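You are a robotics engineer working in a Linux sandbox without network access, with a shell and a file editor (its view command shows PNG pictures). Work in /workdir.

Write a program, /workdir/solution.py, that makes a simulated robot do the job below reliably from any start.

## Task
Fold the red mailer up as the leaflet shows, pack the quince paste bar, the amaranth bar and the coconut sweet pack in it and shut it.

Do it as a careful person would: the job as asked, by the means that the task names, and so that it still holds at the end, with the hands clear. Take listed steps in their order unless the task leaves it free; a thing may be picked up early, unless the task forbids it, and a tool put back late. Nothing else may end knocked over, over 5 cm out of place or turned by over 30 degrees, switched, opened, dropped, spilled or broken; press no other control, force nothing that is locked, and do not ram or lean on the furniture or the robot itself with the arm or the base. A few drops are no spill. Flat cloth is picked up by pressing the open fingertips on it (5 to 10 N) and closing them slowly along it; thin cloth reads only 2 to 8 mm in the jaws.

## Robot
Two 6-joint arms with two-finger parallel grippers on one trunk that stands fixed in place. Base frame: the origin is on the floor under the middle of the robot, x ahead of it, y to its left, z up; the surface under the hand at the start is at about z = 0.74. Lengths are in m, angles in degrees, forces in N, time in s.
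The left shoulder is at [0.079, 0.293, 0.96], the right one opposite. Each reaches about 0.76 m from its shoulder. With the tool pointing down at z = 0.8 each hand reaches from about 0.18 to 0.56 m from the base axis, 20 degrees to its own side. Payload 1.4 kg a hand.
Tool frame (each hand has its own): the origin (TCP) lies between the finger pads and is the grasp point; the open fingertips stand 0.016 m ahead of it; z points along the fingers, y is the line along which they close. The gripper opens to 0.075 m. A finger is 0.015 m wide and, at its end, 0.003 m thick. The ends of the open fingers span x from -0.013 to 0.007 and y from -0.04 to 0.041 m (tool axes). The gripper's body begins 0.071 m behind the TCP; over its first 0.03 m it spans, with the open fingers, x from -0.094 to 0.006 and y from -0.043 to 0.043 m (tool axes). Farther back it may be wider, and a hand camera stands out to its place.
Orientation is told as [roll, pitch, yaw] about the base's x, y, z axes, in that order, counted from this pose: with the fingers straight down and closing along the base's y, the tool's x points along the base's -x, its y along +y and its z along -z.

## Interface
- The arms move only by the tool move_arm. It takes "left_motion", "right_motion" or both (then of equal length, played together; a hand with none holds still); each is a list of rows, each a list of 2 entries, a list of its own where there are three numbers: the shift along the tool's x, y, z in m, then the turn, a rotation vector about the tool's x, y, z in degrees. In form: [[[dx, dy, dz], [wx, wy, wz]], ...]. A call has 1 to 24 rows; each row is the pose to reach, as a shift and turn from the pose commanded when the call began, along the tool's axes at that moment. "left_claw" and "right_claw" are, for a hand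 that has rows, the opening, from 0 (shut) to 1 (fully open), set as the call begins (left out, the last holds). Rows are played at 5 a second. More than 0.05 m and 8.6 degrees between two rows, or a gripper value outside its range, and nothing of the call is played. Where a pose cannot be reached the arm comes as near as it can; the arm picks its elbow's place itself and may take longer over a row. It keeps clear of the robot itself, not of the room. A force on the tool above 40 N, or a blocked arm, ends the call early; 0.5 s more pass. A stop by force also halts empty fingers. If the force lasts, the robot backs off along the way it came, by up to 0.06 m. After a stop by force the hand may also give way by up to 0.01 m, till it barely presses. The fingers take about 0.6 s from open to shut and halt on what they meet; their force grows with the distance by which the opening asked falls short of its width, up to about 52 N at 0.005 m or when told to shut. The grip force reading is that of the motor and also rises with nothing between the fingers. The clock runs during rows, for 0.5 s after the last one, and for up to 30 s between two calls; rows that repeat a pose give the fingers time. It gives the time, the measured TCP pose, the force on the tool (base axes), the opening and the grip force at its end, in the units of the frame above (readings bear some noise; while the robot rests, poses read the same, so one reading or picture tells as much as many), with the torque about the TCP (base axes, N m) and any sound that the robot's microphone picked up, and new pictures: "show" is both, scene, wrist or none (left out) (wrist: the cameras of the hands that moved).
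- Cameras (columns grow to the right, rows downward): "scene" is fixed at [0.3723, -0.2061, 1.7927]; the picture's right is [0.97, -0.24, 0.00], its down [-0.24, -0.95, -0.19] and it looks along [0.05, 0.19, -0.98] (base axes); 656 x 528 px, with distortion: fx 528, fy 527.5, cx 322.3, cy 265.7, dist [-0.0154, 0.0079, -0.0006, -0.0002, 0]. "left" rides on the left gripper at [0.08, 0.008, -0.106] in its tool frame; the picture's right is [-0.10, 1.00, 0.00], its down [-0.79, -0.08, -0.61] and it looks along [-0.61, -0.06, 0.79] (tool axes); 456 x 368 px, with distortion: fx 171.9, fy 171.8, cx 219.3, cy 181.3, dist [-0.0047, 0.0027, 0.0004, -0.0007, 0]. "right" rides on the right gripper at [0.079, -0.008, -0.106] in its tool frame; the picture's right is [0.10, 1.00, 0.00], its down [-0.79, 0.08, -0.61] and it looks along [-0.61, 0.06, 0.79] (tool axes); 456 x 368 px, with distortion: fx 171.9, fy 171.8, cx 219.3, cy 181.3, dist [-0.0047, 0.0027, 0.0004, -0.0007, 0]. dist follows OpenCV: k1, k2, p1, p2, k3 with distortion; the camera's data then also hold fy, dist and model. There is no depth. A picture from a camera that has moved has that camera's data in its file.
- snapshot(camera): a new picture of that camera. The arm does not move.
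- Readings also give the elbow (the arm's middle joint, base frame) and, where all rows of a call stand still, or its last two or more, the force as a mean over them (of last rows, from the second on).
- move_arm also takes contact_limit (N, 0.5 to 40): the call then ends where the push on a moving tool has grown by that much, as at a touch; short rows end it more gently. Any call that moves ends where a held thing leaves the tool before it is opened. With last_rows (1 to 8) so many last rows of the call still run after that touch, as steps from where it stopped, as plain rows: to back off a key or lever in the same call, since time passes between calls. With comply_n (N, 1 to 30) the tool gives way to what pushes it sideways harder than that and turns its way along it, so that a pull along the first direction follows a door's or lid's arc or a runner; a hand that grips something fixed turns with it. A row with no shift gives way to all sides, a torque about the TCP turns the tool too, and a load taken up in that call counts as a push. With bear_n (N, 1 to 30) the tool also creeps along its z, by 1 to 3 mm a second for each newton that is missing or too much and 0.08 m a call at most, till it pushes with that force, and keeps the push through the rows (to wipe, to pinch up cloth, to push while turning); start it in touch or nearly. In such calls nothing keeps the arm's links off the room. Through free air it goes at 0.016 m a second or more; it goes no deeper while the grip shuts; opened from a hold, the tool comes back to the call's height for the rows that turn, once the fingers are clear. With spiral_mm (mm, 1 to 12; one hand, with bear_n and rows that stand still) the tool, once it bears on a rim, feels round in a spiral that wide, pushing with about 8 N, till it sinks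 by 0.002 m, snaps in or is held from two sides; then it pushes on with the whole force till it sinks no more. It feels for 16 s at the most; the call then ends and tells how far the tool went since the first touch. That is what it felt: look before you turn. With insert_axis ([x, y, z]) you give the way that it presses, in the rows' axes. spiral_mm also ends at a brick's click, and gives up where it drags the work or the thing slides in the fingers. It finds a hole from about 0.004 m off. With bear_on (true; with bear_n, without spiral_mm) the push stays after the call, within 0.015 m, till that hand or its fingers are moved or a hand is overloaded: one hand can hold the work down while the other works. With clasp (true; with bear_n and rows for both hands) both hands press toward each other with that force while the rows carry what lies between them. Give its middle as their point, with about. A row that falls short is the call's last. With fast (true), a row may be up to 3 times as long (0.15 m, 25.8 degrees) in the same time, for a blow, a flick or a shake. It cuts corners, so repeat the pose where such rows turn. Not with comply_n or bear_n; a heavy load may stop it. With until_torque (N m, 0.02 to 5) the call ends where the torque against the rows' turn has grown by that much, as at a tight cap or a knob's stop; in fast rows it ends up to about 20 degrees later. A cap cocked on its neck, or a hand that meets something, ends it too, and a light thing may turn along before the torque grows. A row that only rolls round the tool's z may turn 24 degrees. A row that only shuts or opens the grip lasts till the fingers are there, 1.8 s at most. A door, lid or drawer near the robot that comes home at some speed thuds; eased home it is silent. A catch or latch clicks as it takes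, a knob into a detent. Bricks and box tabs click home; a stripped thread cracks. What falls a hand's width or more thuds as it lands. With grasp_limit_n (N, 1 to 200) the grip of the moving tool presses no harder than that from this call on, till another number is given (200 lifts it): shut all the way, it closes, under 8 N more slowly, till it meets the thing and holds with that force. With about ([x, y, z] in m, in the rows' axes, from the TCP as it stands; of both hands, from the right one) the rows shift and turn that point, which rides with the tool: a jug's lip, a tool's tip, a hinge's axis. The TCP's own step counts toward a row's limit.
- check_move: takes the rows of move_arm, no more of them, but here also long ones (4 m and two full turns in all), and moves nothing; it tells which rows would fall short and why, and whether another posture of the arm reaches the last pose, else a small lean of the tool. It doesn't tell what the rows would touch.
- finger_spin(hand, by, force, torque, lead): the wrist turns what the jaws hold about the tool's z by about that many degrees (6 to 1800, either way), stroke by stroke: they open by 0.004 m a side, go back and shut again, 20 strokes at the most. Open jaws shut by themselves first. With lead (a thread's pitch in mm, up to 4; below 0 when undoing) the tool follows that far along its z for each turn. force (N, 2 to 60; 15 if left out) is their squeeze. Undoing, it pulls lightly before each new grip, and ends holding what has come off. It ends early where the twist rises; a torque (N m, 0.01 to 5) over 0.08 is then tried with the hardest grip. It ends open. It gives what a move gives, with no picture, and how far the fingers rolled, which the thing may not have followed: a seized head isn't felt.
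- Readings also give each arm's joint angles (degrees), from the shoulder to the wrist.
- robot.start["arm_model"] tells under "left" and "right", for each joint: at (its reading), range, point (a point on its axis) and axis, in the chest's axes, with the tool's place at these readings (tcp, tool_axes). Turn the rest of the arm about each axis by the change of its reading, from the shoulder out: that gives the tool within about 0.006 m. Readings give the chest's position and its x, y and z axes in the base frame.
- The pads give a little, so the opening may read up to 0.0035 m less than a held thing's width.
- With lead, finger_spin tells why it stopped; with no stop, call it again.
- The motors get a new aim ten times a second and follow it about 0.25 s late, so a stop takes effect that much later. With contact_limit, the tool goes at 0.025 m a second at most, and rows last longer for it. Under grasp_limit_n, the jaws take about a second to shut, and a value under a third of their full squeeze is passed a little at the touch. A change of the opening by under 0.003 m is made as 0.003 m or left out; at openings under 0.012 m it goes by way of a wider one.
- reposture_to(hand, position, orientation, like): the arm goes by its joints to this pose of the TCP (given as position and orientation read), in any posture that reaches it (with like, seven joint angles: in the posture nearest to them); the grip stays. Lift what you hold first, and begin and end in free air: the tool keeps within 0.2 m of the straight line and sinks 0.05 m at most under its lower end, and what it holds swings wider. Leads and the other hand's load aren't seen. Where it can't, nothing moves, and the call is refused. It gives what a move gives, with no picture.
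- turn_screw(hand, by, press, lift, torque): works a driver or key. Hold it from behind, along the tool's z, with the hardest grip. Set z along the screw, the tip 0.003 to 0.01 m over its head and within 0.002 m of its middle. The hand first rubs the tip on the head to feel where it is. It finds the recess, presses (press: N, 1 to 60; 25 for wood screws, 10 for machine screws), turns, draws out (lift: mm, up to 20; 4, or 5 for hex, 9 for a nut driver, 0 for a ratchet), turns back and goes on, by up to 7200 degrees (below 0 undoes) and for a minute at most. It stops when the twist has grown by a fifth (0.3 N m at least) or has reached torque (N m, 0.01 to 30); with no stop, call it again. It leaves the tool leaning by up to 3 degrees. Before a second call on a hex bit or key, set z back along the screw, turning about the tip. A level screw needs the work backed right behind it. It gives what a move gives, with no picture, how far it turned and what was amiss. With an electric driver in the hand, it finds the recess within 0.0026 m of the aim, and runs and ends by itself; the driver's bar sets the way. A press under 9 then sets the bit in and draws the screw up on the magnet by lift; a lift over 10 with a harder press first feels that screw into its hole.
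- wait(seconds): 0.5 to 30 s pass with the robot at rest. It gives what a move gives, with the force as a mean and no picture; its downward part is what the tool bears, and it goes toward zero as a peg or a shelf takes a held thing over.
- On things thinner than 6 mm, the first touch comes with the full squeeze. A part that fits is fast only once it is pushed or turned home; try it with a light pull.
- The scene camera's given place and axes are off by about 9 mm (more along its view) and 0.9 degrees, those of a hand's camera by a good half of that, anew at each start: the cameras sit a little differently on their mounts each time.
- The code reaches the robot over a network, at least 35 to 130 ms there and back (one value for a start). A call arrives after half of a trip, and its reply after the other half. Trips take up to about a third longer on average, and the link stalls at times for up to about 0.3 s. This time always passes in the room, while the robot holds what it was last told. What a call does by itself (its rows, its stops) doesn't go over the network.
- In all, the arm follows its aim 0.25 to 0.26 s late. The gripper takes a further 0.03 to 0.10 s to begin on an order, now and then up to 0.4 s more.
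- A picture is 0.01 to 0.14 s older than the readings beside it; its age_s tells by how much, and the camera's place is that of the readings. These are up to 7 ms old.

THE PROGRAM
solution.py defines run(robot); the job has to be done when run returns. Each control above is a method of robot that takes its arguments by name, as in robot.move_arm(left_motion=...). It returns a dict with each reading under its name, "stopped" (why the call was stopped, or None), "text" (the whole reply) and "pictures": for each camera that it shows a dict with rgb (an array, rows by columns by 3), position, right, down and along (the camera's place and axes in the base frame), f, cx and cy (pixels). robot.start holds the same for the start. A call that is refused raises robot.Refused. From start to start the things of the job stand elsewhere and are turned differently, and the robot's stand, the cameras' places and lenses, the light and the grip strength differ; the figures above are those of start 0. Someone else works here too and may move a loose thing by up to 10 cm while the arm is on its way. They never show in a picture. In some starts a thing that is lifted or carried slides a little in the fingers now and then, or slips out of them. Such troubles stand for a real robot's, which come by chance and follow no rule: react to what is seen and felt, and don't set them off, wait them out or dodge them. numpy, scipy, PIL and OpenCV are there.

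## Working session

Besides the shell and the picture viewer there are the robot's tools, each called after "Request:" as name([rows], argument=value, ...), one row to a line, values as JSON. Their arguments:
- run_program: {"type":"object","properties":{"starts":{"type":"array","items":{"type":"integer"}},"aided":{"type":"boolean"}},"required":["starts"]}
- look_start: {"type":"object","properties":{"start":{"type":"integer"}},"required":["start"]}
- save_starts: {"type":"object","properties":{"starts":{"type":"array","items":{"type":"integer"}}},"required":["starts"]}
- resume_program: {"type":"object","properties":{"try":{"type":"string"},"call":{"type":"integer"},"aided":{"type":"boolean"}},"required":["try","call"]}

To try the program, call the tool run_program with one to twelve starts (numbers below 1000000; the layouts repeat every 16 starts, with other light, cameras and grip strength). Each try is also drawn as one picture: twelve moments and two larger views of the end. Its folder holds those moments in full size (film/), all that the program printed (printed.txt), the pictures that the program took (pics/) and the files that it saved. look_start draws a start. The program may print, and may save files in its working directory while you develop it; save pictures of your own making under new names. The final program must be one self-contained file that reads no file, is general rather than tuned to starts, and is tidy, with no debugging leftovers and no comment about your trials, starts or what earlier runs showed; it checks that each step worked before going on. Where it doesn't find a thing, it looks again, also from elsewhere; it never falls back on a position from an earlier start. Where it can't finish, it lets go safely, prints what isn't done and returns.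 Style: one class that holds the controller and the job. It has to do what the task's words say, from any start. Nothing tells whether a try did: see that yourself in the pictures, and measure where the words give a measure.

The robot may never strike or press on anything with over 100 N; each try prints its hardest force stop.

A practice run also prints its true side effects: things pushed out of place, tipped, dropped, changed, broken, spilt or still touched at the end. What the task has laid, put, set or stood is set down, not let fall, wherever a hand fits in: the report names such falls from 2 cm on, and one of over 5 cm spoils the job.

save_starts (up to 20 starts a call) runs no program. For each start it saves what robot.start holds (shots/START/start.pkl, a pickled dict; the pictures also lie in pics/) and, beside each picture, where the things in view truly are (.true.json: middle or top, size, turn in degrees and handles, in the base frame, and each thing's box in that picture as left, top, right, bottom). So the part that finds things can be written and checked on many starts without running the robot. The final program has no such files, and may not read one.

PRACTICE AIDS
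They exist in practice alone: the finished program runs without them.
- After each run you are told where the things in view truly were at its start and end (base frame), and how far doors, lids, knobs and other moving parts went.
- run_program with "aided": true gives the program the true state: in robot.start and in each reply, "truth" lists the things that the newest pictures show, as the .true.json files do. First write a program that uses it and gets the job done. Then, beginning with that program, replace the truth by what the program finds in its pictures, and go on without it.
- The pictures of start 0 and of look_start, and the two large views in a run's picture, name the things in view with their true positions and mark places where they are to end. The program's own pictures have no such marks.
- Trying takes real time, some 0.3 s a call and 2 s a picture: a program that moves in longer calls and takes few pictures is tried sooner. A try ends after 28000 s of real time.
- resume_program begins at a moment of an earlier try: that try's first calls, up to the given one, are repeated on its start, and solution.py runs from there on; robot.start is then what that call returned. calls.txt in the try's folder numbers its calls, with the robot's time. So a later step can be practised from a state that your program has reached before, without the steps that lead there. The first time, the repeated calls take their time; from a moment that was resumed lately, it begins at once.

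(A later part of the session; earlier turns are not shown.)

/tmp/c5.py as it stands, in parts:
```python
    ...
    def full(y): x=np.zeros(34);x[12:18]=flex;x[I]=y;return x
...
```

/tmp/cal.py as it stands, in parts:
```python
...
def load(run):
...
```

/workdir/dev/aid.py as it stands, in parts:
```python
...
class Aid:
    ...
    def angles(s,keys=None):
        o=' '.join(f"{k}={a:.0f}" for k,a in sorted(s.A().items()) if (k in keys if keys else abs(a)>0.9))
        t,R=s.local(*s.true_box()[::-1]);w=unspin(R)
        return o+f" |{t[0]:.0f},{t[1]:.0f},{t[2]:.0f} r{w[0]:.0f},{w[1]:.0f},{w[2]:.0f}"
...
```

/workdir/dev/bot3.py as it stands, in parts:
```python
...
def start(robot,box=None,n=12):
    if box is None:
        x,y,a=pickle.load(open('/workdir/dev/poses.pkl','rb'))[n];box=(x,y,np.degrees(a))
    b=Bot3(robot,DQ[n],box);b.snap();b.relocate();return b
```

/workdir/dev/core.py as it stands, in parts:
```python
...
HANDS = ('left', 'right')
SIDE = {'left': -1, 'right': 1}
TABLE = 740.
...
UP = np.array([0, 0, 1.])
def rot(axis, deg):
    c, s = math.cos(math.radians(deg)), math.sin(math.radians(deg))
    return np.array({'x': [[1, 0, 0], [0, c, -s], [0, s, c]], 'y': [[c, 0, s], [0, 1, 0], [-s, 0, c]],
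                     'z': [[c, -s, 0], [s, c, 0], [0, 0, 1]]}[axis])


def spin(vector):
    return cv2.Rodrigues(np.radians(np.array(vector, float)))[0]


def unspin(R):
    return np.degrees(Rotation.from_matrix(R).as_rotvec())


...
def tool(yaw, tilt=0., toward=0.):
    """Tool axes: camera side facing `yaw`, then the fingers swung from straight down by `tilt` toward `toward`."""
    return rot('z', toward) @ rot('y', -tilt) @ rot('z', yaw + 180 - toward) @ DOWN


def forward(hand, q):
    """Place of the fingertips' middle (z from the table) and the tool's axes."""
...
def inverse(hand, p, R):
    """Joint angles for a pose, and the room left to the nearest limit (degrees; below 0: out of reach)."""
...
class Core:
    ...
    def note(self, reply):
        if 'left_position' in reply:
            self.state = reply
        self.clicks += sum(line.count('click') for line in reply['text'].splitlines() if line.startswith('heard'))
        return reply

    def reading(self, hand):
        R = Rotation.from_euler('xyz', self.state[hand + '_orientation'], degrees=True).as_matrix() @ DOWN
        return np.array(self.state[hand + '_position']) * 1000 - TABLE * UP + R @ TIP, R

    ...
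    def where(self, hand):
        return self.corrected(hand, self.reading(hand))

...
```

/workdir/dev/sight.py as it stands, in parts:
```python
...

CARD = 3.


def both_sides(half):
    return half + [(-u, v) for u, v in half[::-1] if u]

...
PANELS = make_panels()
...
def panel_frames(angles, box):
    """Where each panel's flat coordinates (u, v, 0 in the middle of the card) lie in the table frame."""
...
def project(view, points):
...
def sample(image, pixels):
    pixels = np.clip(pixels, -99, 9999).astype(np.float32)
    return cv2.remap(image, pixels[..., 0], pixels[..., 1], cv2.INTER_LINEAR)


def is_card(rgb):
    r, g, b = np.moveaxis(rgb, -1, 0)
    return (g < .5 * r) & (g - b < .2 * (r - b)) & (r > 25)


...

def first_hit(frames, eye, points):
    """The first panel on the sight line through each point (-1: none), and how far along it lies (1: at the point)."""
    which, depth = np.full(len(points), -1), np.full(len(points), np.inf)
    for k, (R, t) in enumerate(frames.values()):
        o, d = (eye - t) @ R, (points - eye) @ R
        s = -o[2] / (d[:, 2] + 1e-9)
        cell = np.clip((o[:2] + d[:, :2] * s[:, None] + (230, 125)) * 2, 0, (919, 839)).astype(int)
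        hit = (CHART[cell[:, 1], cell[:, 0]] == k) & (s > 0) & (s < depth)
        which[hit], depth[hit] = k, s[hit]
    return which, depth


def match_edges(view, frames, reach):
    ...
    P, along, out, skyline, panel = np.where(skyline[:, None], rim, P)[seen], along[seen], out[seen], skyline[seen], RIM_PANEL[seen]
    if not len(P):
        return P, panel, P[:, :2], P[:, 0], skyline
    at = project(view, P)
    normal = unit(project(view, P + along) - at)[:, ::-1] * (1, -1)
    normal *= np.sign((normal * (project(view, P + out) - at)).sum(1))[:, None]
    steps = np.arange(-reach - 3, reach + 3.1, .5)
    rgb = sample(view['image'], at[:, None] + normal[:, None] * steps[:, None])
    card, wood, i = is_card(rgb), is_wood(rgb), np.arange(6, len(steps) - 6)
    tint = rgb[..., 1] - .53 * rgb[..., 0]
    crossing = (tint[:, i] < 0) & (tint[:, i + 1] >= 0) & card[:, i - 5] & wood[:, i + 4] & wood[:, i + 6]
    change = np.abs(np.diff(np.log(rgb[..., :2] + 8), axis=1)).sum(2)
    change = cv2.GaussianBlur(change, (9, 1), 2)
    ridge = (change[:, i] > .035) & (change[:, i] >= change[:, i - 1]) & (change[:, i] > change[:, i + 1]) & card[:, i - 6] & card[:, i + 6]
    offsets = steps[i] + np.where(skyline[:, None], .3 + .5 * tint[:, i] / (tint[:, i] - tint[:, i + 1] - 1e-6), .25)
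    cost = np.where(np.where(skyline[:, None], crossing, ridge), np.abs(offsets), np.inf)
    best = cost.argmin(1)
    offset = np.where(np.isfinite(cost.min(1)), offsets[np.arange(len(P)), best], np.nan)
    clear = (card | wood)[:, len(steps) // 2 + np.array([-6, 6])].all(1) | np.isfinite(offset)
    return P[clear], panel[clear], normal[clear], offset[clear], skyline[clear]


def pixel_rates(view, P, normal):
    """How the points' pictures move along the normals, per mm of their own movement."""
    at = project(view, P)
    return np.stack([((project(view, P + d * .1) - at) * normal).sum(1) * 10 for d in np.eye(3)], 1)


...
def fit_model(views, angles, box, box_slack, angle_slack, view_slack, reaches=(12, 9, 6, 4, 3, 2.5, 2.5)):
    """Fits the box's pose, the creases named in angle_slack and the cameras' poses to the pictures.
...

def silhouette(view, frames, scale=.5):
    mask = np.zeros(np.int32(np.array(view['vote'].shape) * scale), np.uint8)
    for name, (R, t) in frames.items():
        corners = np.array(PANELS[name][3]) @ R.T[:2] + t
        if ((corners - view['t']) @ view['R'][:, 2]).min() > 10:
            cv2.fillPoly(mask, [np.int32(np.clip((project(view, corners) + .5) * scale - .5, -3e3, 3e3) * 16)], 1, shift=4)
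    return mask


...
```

```bash
cd /workdir; cp -r dev dev_old; python3 - <<'E'
s=open('dev/sight.py').read()
i=s.index("def is_card(rgb):");j=s.index("def first_hit(")
s=s[:i]+'''def colour_gain(picture):
    """The factors that give the table top its standard colour in a camera's pictures."""
    image = cv2.blur(picture['rgb'].astype(np.float32), (3, 3))
    r, g, b = np.moveaxis(image, -1, 0)
    wood = image[(g > .58 * r) & (g < .86 * r) & (g - b > .16 * r) & (b > .2 * r) & (r > 40) & (r < 245)]
    return np.float32(WOOD / np.median(wood, 0) if len(wood) > 2000 else np.ones(3))


def is_card(rgb):
    r, g, b = np.moveaxis(rgb, -1, 0)
    return (g < .48 * r) & (g - b < .2 * (r - b)) & (b < g + .04 * r) & (r > 20)


def is_wood(rgb):
    r, g, b = np.moveaxis(rgb, -1, 0)
    return (g > .59 * r) & (g < .82 * r) & (g - b > .19 * r) & (b > .28 * r) & (b < .55 * r) & (r > 25)


def is_robot(rgb):
    return (rgb.max(-1) < 90) & (rgb.min(-1) > .62 * rgb.max(-1)) | (rgb.max(-1) < 20)


def sweet_colours(name, rgb):
    """Where a picture has the colour that tells this sweet, and where it has any colour of its wrapper."""
    r, g, b = np.moveaxis(rgb, -1, 0)
    white = (b > .6 * r) & (g > .7 * r) & (r > 75)
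    if name == 'quince paste bar':
        return (b < .24 * r) & (g > .52 * r) & (r > 45), (b < .27 * r) & (b < .55 * g) & (r > 25)
    mark = (g > 1.2 * r) & (g > 1.2 * b) & (g > 18) if name == 'amaranth bar' else (b > g) & (b > .38 * r) & (g < .62 * r) & (r > 60)
    return mark, mark | white | ((g > r) & (g > 1.1 * b) if name == 'amaranth bar' else (b > .8 * g) & (b > .42 * r) & (r > 75))


def unit(vectors):
    return vectors / (np.linalg.norm(vectors, axis=-1, keepdims=True) + 1e-9)


def make_view(picture, gain):
    image = cv2.GaussianBlur(picture['rgb'].astype(np.float32), (0, 0), .6) * gain
    vote = np.where(is_card(image), 1, np.where(is_wood(image), -1, np.where(is_robot(image), 0, -.4))).astype(np.float32)
    U, _, V = np.linalg.svd(np.array([picture['right'], picture['down'], picture['along']]).T)
    return {'f': picture['f'], 'fy': picture['fy'], 'cx': picture['cx'] - .5, 'cy': picture['cy'] - .5, 'dist': picture['dist'],
            'told': (U @ V, np.array(picture['position']) * 1000 - TABLE * UP), 'image': image, 'vote': vote,
            'small': cv2.resize(vote, None, fx=.5, fy=.5, interpolation=cv2.INTER_AREA)}


'''+s[j:]
s=s.replace("CARD = 3.\n","CARD = 3.\nWOOD = np.array([150., 105, 63])\nSWEETS = ('quince paste bar', 'amaranth bar', 'coconut sweet pack')\nSWEET_CORNERS = np.array([(x, y, z) for x in (-42.5, 42.5) for y in (-22, 22) for z in (0, 19)])\n")
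s=s.replace("card, wood, i = is_card(rgb), is_wood(rgb), np.arange(6, len(steps) - 6)","card, i = is_card(rgb), np.arange(6, len(steps) - 6)\n    ground = ~card & ~is_robot(rgb)")
s=s.replace("& wood[:, i + 4] & wood[:, i + 6]","& ground[:, i + 4] & ground[:, i + 6]").replace("clear = (card | wood)[","clear = (card | is_wood(rgb))[")
i=s.index("def silhouette(")
s=s[:i]+'''def covered(view, vote, shapes):
    """The sum of a picture of votes within the outlines of flat or convex shapes."""
    mask, scale = np.zeros(vote.shape, np.uint8), vote.shape[1] / view['image'].shape[1]
    points = np.vstack(shapes)
    ends = np.cumsum([len(shape) for shape in shapes])[:-1]
    pixels = np.int32(np.clip((project(view, points) + .5) * scale - .5, -3e3, 3e3) * 16)
    for outline, depth in zip(np.split(pixels, ends), np.split((points - view['t']) @ view['R'][:, 2], ends)):
        if depth.min() > 10:
            cv2.fillPoly(mask, [cv2.convexHull(outline)], 1, shift=4)
    return cv2.mean(vote, mask)[0] * cv2.countNonZero(mask)


def outlines(angles, box):
    return [np.array(PANELS[name][3]) @ R.T[:2] + t for name, (R, t) in panel_frames(angles, box).items()]


def climb(score, x, steps, gain):
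    """Changes one figure at a time, in ever smaller steps, for as long as that raises the score by `gain`."""
    x, best = np.array(x, float), score(x)
    for size in (1, .5, .25):
        for _ in range(12):
            before = best
            for step in np.diag(steps) * size:
                value, moved = max(((score(x + d), x + d) for d in (step, -step)), key=lambda pair: pair[0])
                if value > best + gain:
                    best, x = value, moved
            if best == before:
                break
    return best, x


def placed(x, y, yaw):
    return rot('z', yaw), np.array([x, y, 0.])


def figures(box):
    return box[1][0], box[1][1], math.degrees(math.atan2(box[0][1, 0], box[0][0, 0]))


def rough_fit(views, angles, box, creases):
    """Moves the box and turns the creases till the model covers the card in the pictures. Gives its score too."""
    def state(x):
        return dict(angles, **dict(zip(creases, x[3:]))), placed(*x[:3])

    def score(x):
        shapes = outlines(*state(x))
        return sum(covered(view, view['small'], shapes) for view in views)
    best, x = climb(score, [*figures(box), *(angles[c] for c in creases)], [16, 16, 8] + [20] * len(creases), 6)
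    return best, *state(x)


def aim_view(view, shapes):
    """Turns a camera, whose direction may be some degrees off, till the model covers the card in its picture."""
    turn = climb(lambda w: covered(dict(view, R=view['R'] @ spin(w)), view['small'], shapes), np.zeros(3), [4, 4, 4], 1)[1]
    view['R'] = view['R'] @ spin(turn)


def top_view(view, image, height=0.):
    """A picture laid on a level plane, in cells of 4 mm: rows along x from 0, columns along y from -700."""
    x, y = np.meshgrid(np.arange(0, 900, 4.), np.arange(-700, 700, 4.), indexing='ij')
    points = np.stack([x, y, np.full(x.shape, height)], -1)
    ray = unit(points - view['t'])
    return sample(np.float32(image), np.where(((ray @ view['R'][:, 2] > .4) & (ray[..., 2] < -.3))[..., None], project(view, points), -99))


def best_place(votes, shapes, yaws, allowed=1.):
    """Lays flat shapes on a top view every way. Gives the pose that has most votes within them and fewest round them."""
    size, best = int(np.abs(np.vstack(shapes)).max() / 4) + 12, (-np.inf,)
    for yaw in yaws:
        stamp = np.zeros((2 * size + 1,) * 2, np.uint8)
        for shape in shapes:
            cv2.fillPoly(stamp, [np.int32((shape[:, :2] @ rot('z', yaw)[:2, :2].T / 4 + size)[:, ::-1] * 16)], 1, shift=4)
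        stamp = np.float32(2. * stamp - cv2.dilate(stamp, np.ones((9, 9))))
        _, score, _, (j, i) = cv2.minMaxLoc(cv2.matchTemplate(np.pad(np.float32(votes), size), stamp, cv2.TM_CCORR) * allowed)
        if score > best[0]:
            best = score, (4. * i, 4. * j - 700, yaw), score / np.abs(stamp).sum()
    return best[1:] if len(best) > 1 else ((0, 0, 0), 0.)


def find_blank(views):
    """The flat blank's pose, and how much of it is seen."""
    votes = np.clip(sum(top_view(view, view['vote']) for view in views), -1, 1)
    return best_place(votes, outlines({}, placed(0, 0, 0)), range(0, 360, 4))


def find_sweet(views, name, table, floor=0.):
    """A sweet's place and the direction of its length, or None. `table` marks the cells where it may lie."""
    colours = [sweet_colours(name, view['image']) for view in views]
    votes = [np.float32(np.where(body, 1, -np.float32(np.abs(view['vote']) == 1))) for view, (_, body) in zip(views, colours)]
    marks = cv2.blur(sum(top_view(view, mark, floor + 16) for view, (mark, _) in zip(views, colours)), (23, 23))
    laid = sum(top_view(view, vote, floor + 16) for view, vote in zip(views, votes))
    x, share = best_place(laid, [SWEET_CORNERS[[0, 2, 6, 4]]], range(0, 180, 10), np.float32(table & (marks > .008)))
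    if share < .3:
        return None

    def score(x):
        return sum(covered(view, vote, [SWEET_CORNERS @ rot('z', x[2]).T + (*x[:2], floor)]) for view, vote in zip(views, votes))
    return climb(score, x, [5, 5, 7], 0)[1]
'''
open('dev/sight.py','w').write(s)
c=open('dev/core.py').read()
c=c.replace("return np.degrees(Rotation.from_matrix(R).as_rotvec())","return np.degrees(cv2.Rodrigues(np.array(R))[0].ravel())")
open('dev/core.py','w').write(c)
E
cat > dev/eyes.py <<'E'
from sight import *

HOME = inverse('right', np.array([300., -300, 200]), tool(180))[0]
RIG_SLACK = np.array(([.4] * 3 + [3.5] * 3 + [2.5] * 3 + [6] * 3 + [.5] * 3) * 2 + [9, 9, 12, .9, .9, .9])


def arm_errors(rig, hand):
    """An arm's joint offsets, the shift of its foot, and the shift and turn of its camera on the hand."""
    x = rig[15 * HANDS.index(hand):][:15]
    return x[:6], x[6:9] + forward(hand, HOME)[0] - forward(hand, HOME + x[:6])[0], x[9:12], spin(x[12:])


def true_pose(rig, hand, q):
    offset, stand, _, _ = arm_errors(rig, hand)
    p, R = forward(hand, q + offset)
    return p + stand, R


def camera_pose(rig, view):
    R, t = view['told']
    if view['camera'] == 'scene':
        return spin(rig[33:]) @ R, t + rig[30:33]
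    (p0, R0), (p, R1) = forward(view['camera'], view['joints']), true_pose(rig, view['camera'], view['joints'])
    _, _, shift, turn = arm_errors(rig, view['camera'])
    return R1 @ turn @ R0.T @ R, p + R1 @ (R0.T @ (t - p0) + shift)


def glance(eye, target, twist=0.):
    """The hand's pose that has its camera at `eye`, with the target in the clear part of the picture."""
    x, y, z = ray = unit(np.array(target) - eye)
    toward = math.degrees(math.atan2(y, x))
    R = spin(twist * ray) @ tool(toward + 180, math.degrees(math.acos(-z)) - 16, toward)
    return eye - R @ [80, 0, -122], R


class Eyes(Core):
    def view(self, camera):
        view = make_view(self.note(self.robot.snapshot(camera=camera))['pictures'][camera], self.gains[camera])
        view.update(camera=camera, joints=camera in HANDS and inverse(camera, *self.reading(camera))[0])
        view['R'], view['t'] = camera_pose(self.rig, view)
        return view

    def adjust(self, views):
        """Fits the errors of the arms and the cameras, and the flat blank's pose, to pictures of it and touches on it.
        Gives the share of the pictures that agree."""
        def misfit(x):
            Rb, tb = placed(*x[36:])
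            out = [self.rig_weight @ (x[:36] - self.rig)]
            for view, R, t, weight in seen:
                Rc, tc = camera_pose(x, view) if view['camera'] != 'scene' else camera_pose(x[:36], view)
                out.append(weight @ np.r_[Rb @ t + tb - tc, unspin(Rb @ R @ Rc.T)])
            for hand, q in self.touches:
                p, R = true_pose(x, hand, q)
                out.append([p[2] - np.abs(R[2, :2]) @ (6.5, 3) - CARD])
            return np.concatenate(out)
        x = np.r_[self.rig, figures(self.box)]
        for reaches in ((16, 12, 9, 6, 4, 3, 2.5), (6, 4, 3, 2.5, 2.5)):
            box, seen = placed(*x[36:]), []
            for view in views:
                view['R'], view['t'] = camera_pose(x[:36], view)
                if reaches[0] > 6:
                    aim_view(view, outlines(self.bend, box))
                fit = fit_model([view], self.bend, box, [0] * 6, {}, [[25, 25, 25, 5, 5, 5]], reaches)
                if fit['found'][:, 1].sum() > 30 and fit['found'][:, 1].mean() > .6:
                    spread = fit['spread'][6:, 6:] * .2 + np.diag([.3] * 3 + [.01] * 3) * (view['camera'] != 'scene')
                    seen.append((view, box[0].T @ view['R'], box[0].T @ (view['t'] - box[1]), np.linalg.inv(np.linalg.cholesky(spread))))
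            result = least_squares(misfit, x, loss='soft_l1', f_scale=1.5, x_scale=np.r_[RIG_SLACK, 5, 5, 1], ftol=1e-4, max_nfev=25)
            x = result.x
        errors = np.linalg.norm(result.fun[36:36 + 6 * len(seen)].reshape(-1, 6), axis=1);self.dbg=(errors,result.fun[36+6*len(seen):])
        agreeing = (errors < 8).sum() / len(views)
        if agreeing > .6:
            self.rig, self.box, self.touches = x[:36], placed(*x[36:]), []
            self.rig_weight = np.linalg.inv(np.linalg.cholesky(np.linalg.inv(result.jac.T @ result.jac)[:36, :36]))
            for hand in HANDS:
                self.offset[hand], self.stand[hand] = arm_errors(self.rig, hand)[:2]
        for view in views:
            view['R'], view['t'] = camera_pose(self.rig, view)
        return agreeing
E
cat > /tmp/t1.py <<'E'
import sys,pickle,time;sys.path.insert(0,'/workdir/dev')
from eyes import *
np.set_printoptions(precision=1,suppress=True,linewidth=200)
CAL=pickle.load(open('dev/cal3.pkl','rb'))
class B(Eyes):
    def __init__(s):
        s.rig=np.zeros(36);s.rig_weight=np.diag(1/RIG_SLACK);s.touches=[];s.bend={};s.offset={};s.stand={}
def mk(b,l,g):
    v=make_view(l['pic'],g[l['cam']]);b.state=l['read'];v.update(camera=l['cam'],joints=l['cam'] in HANDS and inverse(l['cam'],*b.reading(l['cam']))[0]);v['R'],v['t']=camera_pose(b.rig,v);return v
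if __name__=='__main__':
  for n in (12,2,19):
    L=pickle.load(open(f'runs/018_start{n}/log.pkl','rb'));b=B()
    st=pickle.load(open(f'shots/{n%16}/start.pkl','rb'))
    g={c:colour_gain(st['pictures'][c] if n<16 else [l for l in L if l['cam']==c][0]['pic']) for c in HANDS+('scene',)}
    tb=L[0]['box'];t0=time.time()
    x,sh=find_blank([mk(b,L[0],g)]);print(n,'true',np.array(figures(tb)),'found',x,round(sh,2),'%.1fs'%(time.time()-t0));b.box=placed(*x)
    for k in (0,3):
        V=[mk(b,l,g) for l in L[:1]+L[1+k:27:6]+L[27+k::6]];t0=time.time();a=b.adjust(V)
        print(' agree',round(a,2),np.array(figures(b.box)),'%.1fs'%(time.time()-t0),b.dbg[0])
        for h in HANDS:
            x=CAL[n,h];E=[]
            for pose in [(np.array([400,-SIDE[h]*y,10.]),R) for y,R in ((0,tool(180)),(150,tool(270,55,90*SIDE[h])),(100,tool(180,35,0)),(50,tool(-90*SIDE[h],30,90*SIDE[h])))]:
                q=inverse(h,*pose)[0];p=forward(h,q+x[:6])[0]+x[25:28]*[1,SIDE[h],1];p2=true_pose(b.rig,h,q)[0]
                E.append(b.box[0].T@(p2-b.box[1])-placed(*figures(tb))[0].T@(p-placed(*figures(tb))[1]))
            print('  ',h,*E)
E
python3 /tmp/t1.py
```

```text
12 true [386.5  15.1 -83.6] found (392.0, 28.0, 276) 0.92 0.7s
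 agree 1.0 [386.8  16.2 -83.5] 4.1s [0.1 1.4 1.7 1.8 3.  0.9 3.8 1.6 1.7 2.3 1.8]
   left [ 0.2 -0.4  2.5] [ 0.9 -0.1  2.1] [ 0.1 -0.3  1.8] [ 0.1 -0.6  1.9]
   right [ 0.2  0.9 -1. ] [ 0.2  1.1 -1.1] [-0.1  0.9 -1.2] [-0.2  1.2 -1.1]
 agree 1.0 [386.2  15.8 -83.5] 1.2s [0.3 1.9 1.1 3.1 3.5 1.6 3.3 2.5 1.8]
   left [ 0.3 -1.   0.9] [ 0.4 -1.1  0.9] [ 0.1 -0.9  1.5] [ 0.1 -1.1  1.1]
   right [-0.3  1.1 -1.2] [-0.3  1.4 -1.4] [-0.5  1.2 -1.6] [-0.5  1.4 -1.3]
2 true [ 446.  -118.3  -89.3] found (452.0, -104.0, 272) 0.91 0.5s
 agree 1.0 [ 447.9 -118.9  -89.4] 4.7s [0.  4.  3.2 2.9 6.6 2.5 2.2 3.1 2.5 2.5 1.5]
   left [ 0.1 -0.5  0.4] [0.3 0.  1.1] [-0.2 -0.5  0.1] [-0.1 -0.8  0.3]
   right [ 0.1 -2.2 -1.2] [ 1.  -1.2  0.2] [-0.3 -1.3  0.5] [ 0.  -1.5 -0. ]
 agree 1.0 [ 447.  -117.8  -89.4] 1.9s [0.7 3.2 4.2 3.3 7.6 2.4 3.1 2.7 2.8]
   left [ 1.5  3.2 -2. ] [ 1.8  3.9 -1.4] [ 0.8  2.2 -4.5] [ 1.1  2.2 -3.1]
   right [ 0.6 -0.6 -2.4] [ 0.8  0.4 -1.9] [ 0.2  0.1 -2. ] [ 0.4  0.  -2. ]
19 true [475.4 -72.1 -53.7] found (472.0, -84.0, 308) 0.93 0.5s
 agree 1.0 [474.5 -70.2 -53.6] 4.6s [0.4 1.5 1.9 3.4 2.7 1.2 1.1 1.5 1.8 1.7 1.4]
   left [ 2.3  1.1 -2.6] [ 2.5  1.  -2.5] [ 2.2  1.  -2.9] [ 2.2  1.  -2.8]
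   right [ 0.2 -1.7 -1.7] [ 0.8 -1.5 -0.5] [ 0.3 -1.1 -0.5] [ 0.4 -1.4 -0.9]
 agree 0.89 [474.8 -70.4 -53.6] 1.3s [0.7 1.9 2.8 2.2 1.9 3.7 4.8 1.8]
   left [ 2.4  0.4 -4.3] [ 2.1 -0.3 -3.8] [ 2.1  0.2 -3.9] [ 2.3  0.2 -4. ]
   right [ 0.5  0.1 -0.6] [0.5 0.  0.1] [ 0.4  0.1 -0.3] [ 0.5  0.1 -0.3]
```

```bash
cd /workdir; wc -l dev/*.py; cat dev/core.py
```

```text
   96 dev/aid.py
   61 dev/bot.py
   81 dev/bot2.py
   42 dev/bot3.py
   38 dev/chk.py
  228 dev/core.py
   78 dev/eyes.py
   91 dev/geo.py
   29 dev/geo0.py
   17 dev/he.py
   30 dev/he2.py
  337 dev/job.py
   31 dev/k2.py
   35 dev/kin.py
   18 dev/rect.py
  321 dev/sight.py
   35 dev/templ.py
   64 dev/vis.py
 1632 total
import math
import numpy as np
import cv2
from scipy.spatial.transform import Rotation

HANDS = ('left', 'right')
SIDE = {'left': -1, 'right': 1}
TABLE = 740.
DOWN = np.diag([-1., 1., -1.])
MIRROR = np.diag([1., -1., 1.])
LOW = np.array([-148., -88, 2, -88, 2, -118])
HIGH = np.array([173., 118, 175, 88, 178, 118])
TIP = np.array([0, 0, 13.])
UP = np.array([0, 0, 1.])


def rot(axis, deg):
    c, s = math.cos(math.radians(deg)), math.sin(math.radians(deg))
    return np.array({'x': [[1, 0, 0], [0, c, -s], [0, s, c]], 'y': [[c, 0, s], [0, 1, 0], [-s, 0, c]],
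                     'z': [[c, -s, 0], [s, c, 0], [0, 0, 1]]}[axis])


def spin(vector):
    return cv2.Rodrigues(np.radians(np.array(vector, float)))[0]


def unspin(R):
    return np.degrees(cv2.Rodrigues(np.array(R))[0].ravel())


def wrap(deg):
    return (deg + 180) % 360 - 180


def heading(deg):
    return rot('z', deg)[:, 0]


def tool(yaw, tilt=0., toward=0.):
    """Tool axes: camera side facing `yaw`, then the fingers swung from straight down by `tilt` toward `toward`."""
    return rot('z', toward) @ rot('y', -tilt) @ rot('z', yaw + 180 - toward) @ DOWN


def forward(hand, q):
    """Place of the fingertips' middle (z from the table) and the tool's axes."""
    turn = rot('z', q[0])
    pitch = turn @ rot('y', q[1] + q[2] + q[3] - 180)
    R = pitch @ rot('x', 90 - q[4]) @ rot('z', -q[5]) @ DOWN
    p = ([60, -300, 960 - TABLE] + turn @ ([20, 0, 0] + rot('y', q[1]) @ [0, 0, 264] + rot('y', q[1] + q[2] - 90) @ [245, 0, 60])
         + pitch @ [0, 0, -74] + R @ [44, 0, 179.3])
    return (MIRROR @ p, MIRROR @ R @ MIRROR) if hand == 'left' else (p, R)


def inverse(hand, p, R):
    """Joint angles for a pose, and the room left to the nearest limit (degrees; below 0: out of reach)."""
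    if hand == 'left':
        p, R = MIRROR @ p, MIRROR @ R @ MIRROR
    w = p - R @ [44, 0, 179.3] - [60, -300, 960 - TABLE]
    q1 = math.degrees(math.atan2(w[1], w[0]))
    M = rot('z', -q1) @ R @ DOWN
    pitch = math.atan2(M[0, 2], M[2, 2])
    r, z = math.hypot(w[0], w[1]) - 20 + 74 * math.sin(pitch), w[2] + 74 * math.cos(pitch)
    upper, fore, span = 264, math.hypot(245, 60), math.hypot(r, z)
    bend = math.acos(min(1, max(-1, (span ** 2 - upper ** 2 - fore ** 2) / (2 * upper * fore))))
    q2 = math.degrees(math.atan2(r, z) - math.atan2(fore * math.sin(bend), upper + fore * math.cos(bend)))
    q3 = math.degrees(bend + math.atan2(60, 245))
    q = np.array([q1, q2, q3, math.degrees(pitch) + 180 - q2 - q3, 90 + math.degrees(math.asin(min(1, max(-1, M[1, 2])))),
                  -math.degrees(math.atan2(M[1, 0], M[1, 1]))])
    return q, min((q - LOW).min(), (HIGH - q).min(), (upper + fore - 6 - span) / 2)


def bearing(hand, p):
    """Direction and distance from the hand's shoulder to a point."""
    x, y = p[0] - 60, p[1] + 300 * SIDE[hand]
    return math.degrees(math.atan2(y, x)), math.hypot(x, y)


def finger(p, R, side, opening):
    """Pose of the hand whose finger on `side` has its tip's inner edge at p."""
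    return np.array(p, float) - R[:, 1] * np.sign(R[:, 1] @ side) * opening / 2, R


class Trouble(Exception):
    pass


class Core:
    def __init__(self, robot):
        self.robot = robot
        self.offset = {h: np.zeros(6) for h in HANDS}
        self.stand = {h: np.zeros(3) for h in HANDS}
        self.box = (np.eye(3), np.zeros(3))
        self.clicks = 0
        self.note(robot.start)
        self.sent = {h: self.reading(h) for h in HANDS}

    def note(self, reply):
        if 'left_position' in reply:
            self.state = reply
        self.clicks += sum(line.count('click') for line in reply['text'].splitlines() if line.startswith('heard'))
        return reply

    def reading(self, hand):
        R = Rotation.from_euler('xyz', self.state[hand + '_orientation'], degrees=True).as_matrix() @ DOWN
        return np.array(self.state[hand + '_position']) * 1000 - TABLE * UP + R @ TIP, R

    def opening(self, hand):
        return self.state[hand + '_opening'] * 1000

    def force(self, hand):
        return np.array(self.state.get(hand + '_mean force', self.state[hand + '_ft_force']))

    def corrected(self, hand, pose):
        p, R = forward(hand, inverse(hand, *pose)[0] + self.offset[hand])
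        return p + self.stand[hand], R

    def where(self, hand):
        return self.corrected(hand, self.reading(hand))

    def aim(self, hand):
        return self.corrected(hand, self.sent[hand])

    def world(self, p, R):
        return self.box[0] @ p + self.box[1], self.box[0] @ R

    def local(self, p, R):
        return self.box[0].T @ (p - self.box[1]), self.box[0].T @ R

    def joints(self, hand, pose):
        """Joint readings that bring the hand to a true pose, and the room they leave."""
        q, room = inverse(hand, pose[0] - self.stand[hand], pose[1])
        q = q - self.offset[hand]
        stretch = min(room, 0) if (q + self.offset[hand] > LOW).all() and (q + self.offset[hand] < HIGH).all() else 0
        return q, min((q - LOW).min(), (HIGH - q).min(), q[2] - 26) + stretch

    def solve(self, hand, pose):
        """Joint readings for a pose, with the fingers leaning away from the shoulder where the reach calls for it."""
        p, R = pose
        axis = np.cross(R[:, 2], heading(bearing(hand, p - 180 * R[:, 2])[0]))
        for lean in range(26):
            q, room = self.joints(hand, (p, spin(lean * axis) @ R))
            if room > 1.5:
                return q
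        raise Trouble(f'the {hand} hand cannot reach {p.round()} {self.joints(hand, pose)[0].round()}')

    def ease(self, rows, stride):
        """Puts in further rows wherever a hand would step farther than a row may."""
        last, eased = {h: inverse(h, *self.sent[h])[0] for h in rows}, {h: [] for h in rows}
        for row in zip(*rows.values()):
            steps = [(forward(h, last[h]), forward(h, q)) for h, q in zip(rows, row)]
            size = max(max(np.linalg.norm(a[0] - b[0]) / 47.5, np.linalg.norm(unspin(a[1].T @ b[1])) / 8.4) for a, b in steps) / stride
            parts = 1 if size <= 1 else math.ceil(size * 1.25)
            for h, q in zip(rows, row):
                eased[h] += [last[h] + (q - last[h]) * (k + 1) / parts for k in range(parts)]
                last[h] = q
        return eased

    def play(self, rows, claws=None, **options):
        """Plays rows of joint readings, a list for each moving hand. Tells whether all of them ran."""
        rows = self.ease(rows, 2.9 if options.get('fast') else 1.)
        count = max(map(len, rows.values()))
        for first in range(0, count, 24):
            args, ends = dict(options), {}
            for hand, qs in rows.items():
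                p0, R0 = self.sent[hand]
                poses = [forward(hand, q) for q in qs[first:first + 24]]
                args[hand + '_motion'] = [[(R0.T @ (p - R @ TIP - p0 + R0 @ TIP) / 1000).tolist(), unspin(R0.T @ R).tolist()]
                                          for p, R in poses]
                ends[hand] = poses[-1]
                if claws and claws.get(hand) is not None:
                    args[hand + '_claw'] = min(1., claws[hand] / 75)
            reply = self.note(self.robot.move_arm(**args))
            if reply['stopped'] or 'out of reach' in reply['text']:
                self.sent.update({hand: self.reading(hand) for hand in (HANDS if reply['stopped'] else rows)})
                return False
            self.sent.update(ends)
        return True

    def move(self, paths, step=30., turn=7.5, hold=0, claws=None, **options):
        """Takes each hand along straight lines through its poses (table frame), the hands keeping step."""
        legs = max(map(len, paths.values()))
        paths = {h: [self.aim(h)] + (list(P) + list(P[-1:]) * legs)[:legs] for h, P in paths.items()}
        rows = {h: [] for h in paths}
        for i in range(legs):
            turns = {h: unspin(P[i + 1][1] @ P[i][1].T) for h, P in paths.items()}
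            n = max(1, math.ceil(max(max(np.linalg.norm(P[i + 1][0] - P[i][0]) / step, np.linalg.norm(turns[h]) / turn)
                                     for h, P in paths.items()) - 1e-3))
            for h, P in paths.items():
                for k in np.arange(1, n + 1) / n:
                    rows[h].append(self.solve(h, (P[i][0] + k * (P[i + 1][0] - P[i][0]), spin(k * turns[h]) @ P[i][1])))
        return self.play({h: qs + qs[-1:] * hold for h, qs in rows.items()}, claws, **options)

    def go(self, hand, *poses, claw=None, **options):
        """Moves one hand through poses given in the box's frame."""
        return self.move({hand: [self.world(np.array(p, float), R) for p, R in poses]}, claws={hand: claw}, **options)

    def grip(self, hand, width, limit=200, hold=2):
        return self.move({hand: [self.aim(hand)]}, hold=hold, claws={hand: width}, grasp_limit_n=limit)

    def shift(self, hand, by, **options):
        p, R = self.aim(hand)
        return self.move({hand: [(p + by, R)]}, **options)

    def press(self, hand, newtons, depth=30):
        """Pushes on along the fingers till they bear with about this force. Tells whether they do."""
        while depth > 0:
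            axis = self.aim(hand)[1][:, 2]
            missing = newtons + self.force(hand) @ axis
            if missing < 2.5:
                return True
            step = min(6., missing / 3)
            self.shift(hand, step * axis, step=3.1)
            depth -= step
        return False

    def swing(self, goals, claws=None, hold=0):
        """Takes hands to poses (table frame) by their joints, through free air."""
        ends = {h: (inverse(h, *self.sent[h])[0], self.solve(h, pose)) for h, pose in goals.items()}
        for n in range(1, 80):
            rows = {h: [a + (b - a) * k / n for k in range(n + 1)] for h, (a, b) in ends.items()}
            poses = [[forward(h, q) for q in qs] for h, qs in rows.items()]
            if all(np.linalg.norm(a[0] - b[0]) < 70 and np.linalg.norm(unspin(a[1].T @ b[1])) < 15
                   for P in poses for a, b in zip(P, P[1:])):
                break
        return self.play({h: qs[1:] + qs[-1:] * hold for h, qs in rows.items()}, claws, fast=True, grasp_limit_n=200)

    def park(self, *hands):
        return self.swing({h: (np.array([250., -SIDE[h] * 430, 170]), tool(180)) for h in hands})
```

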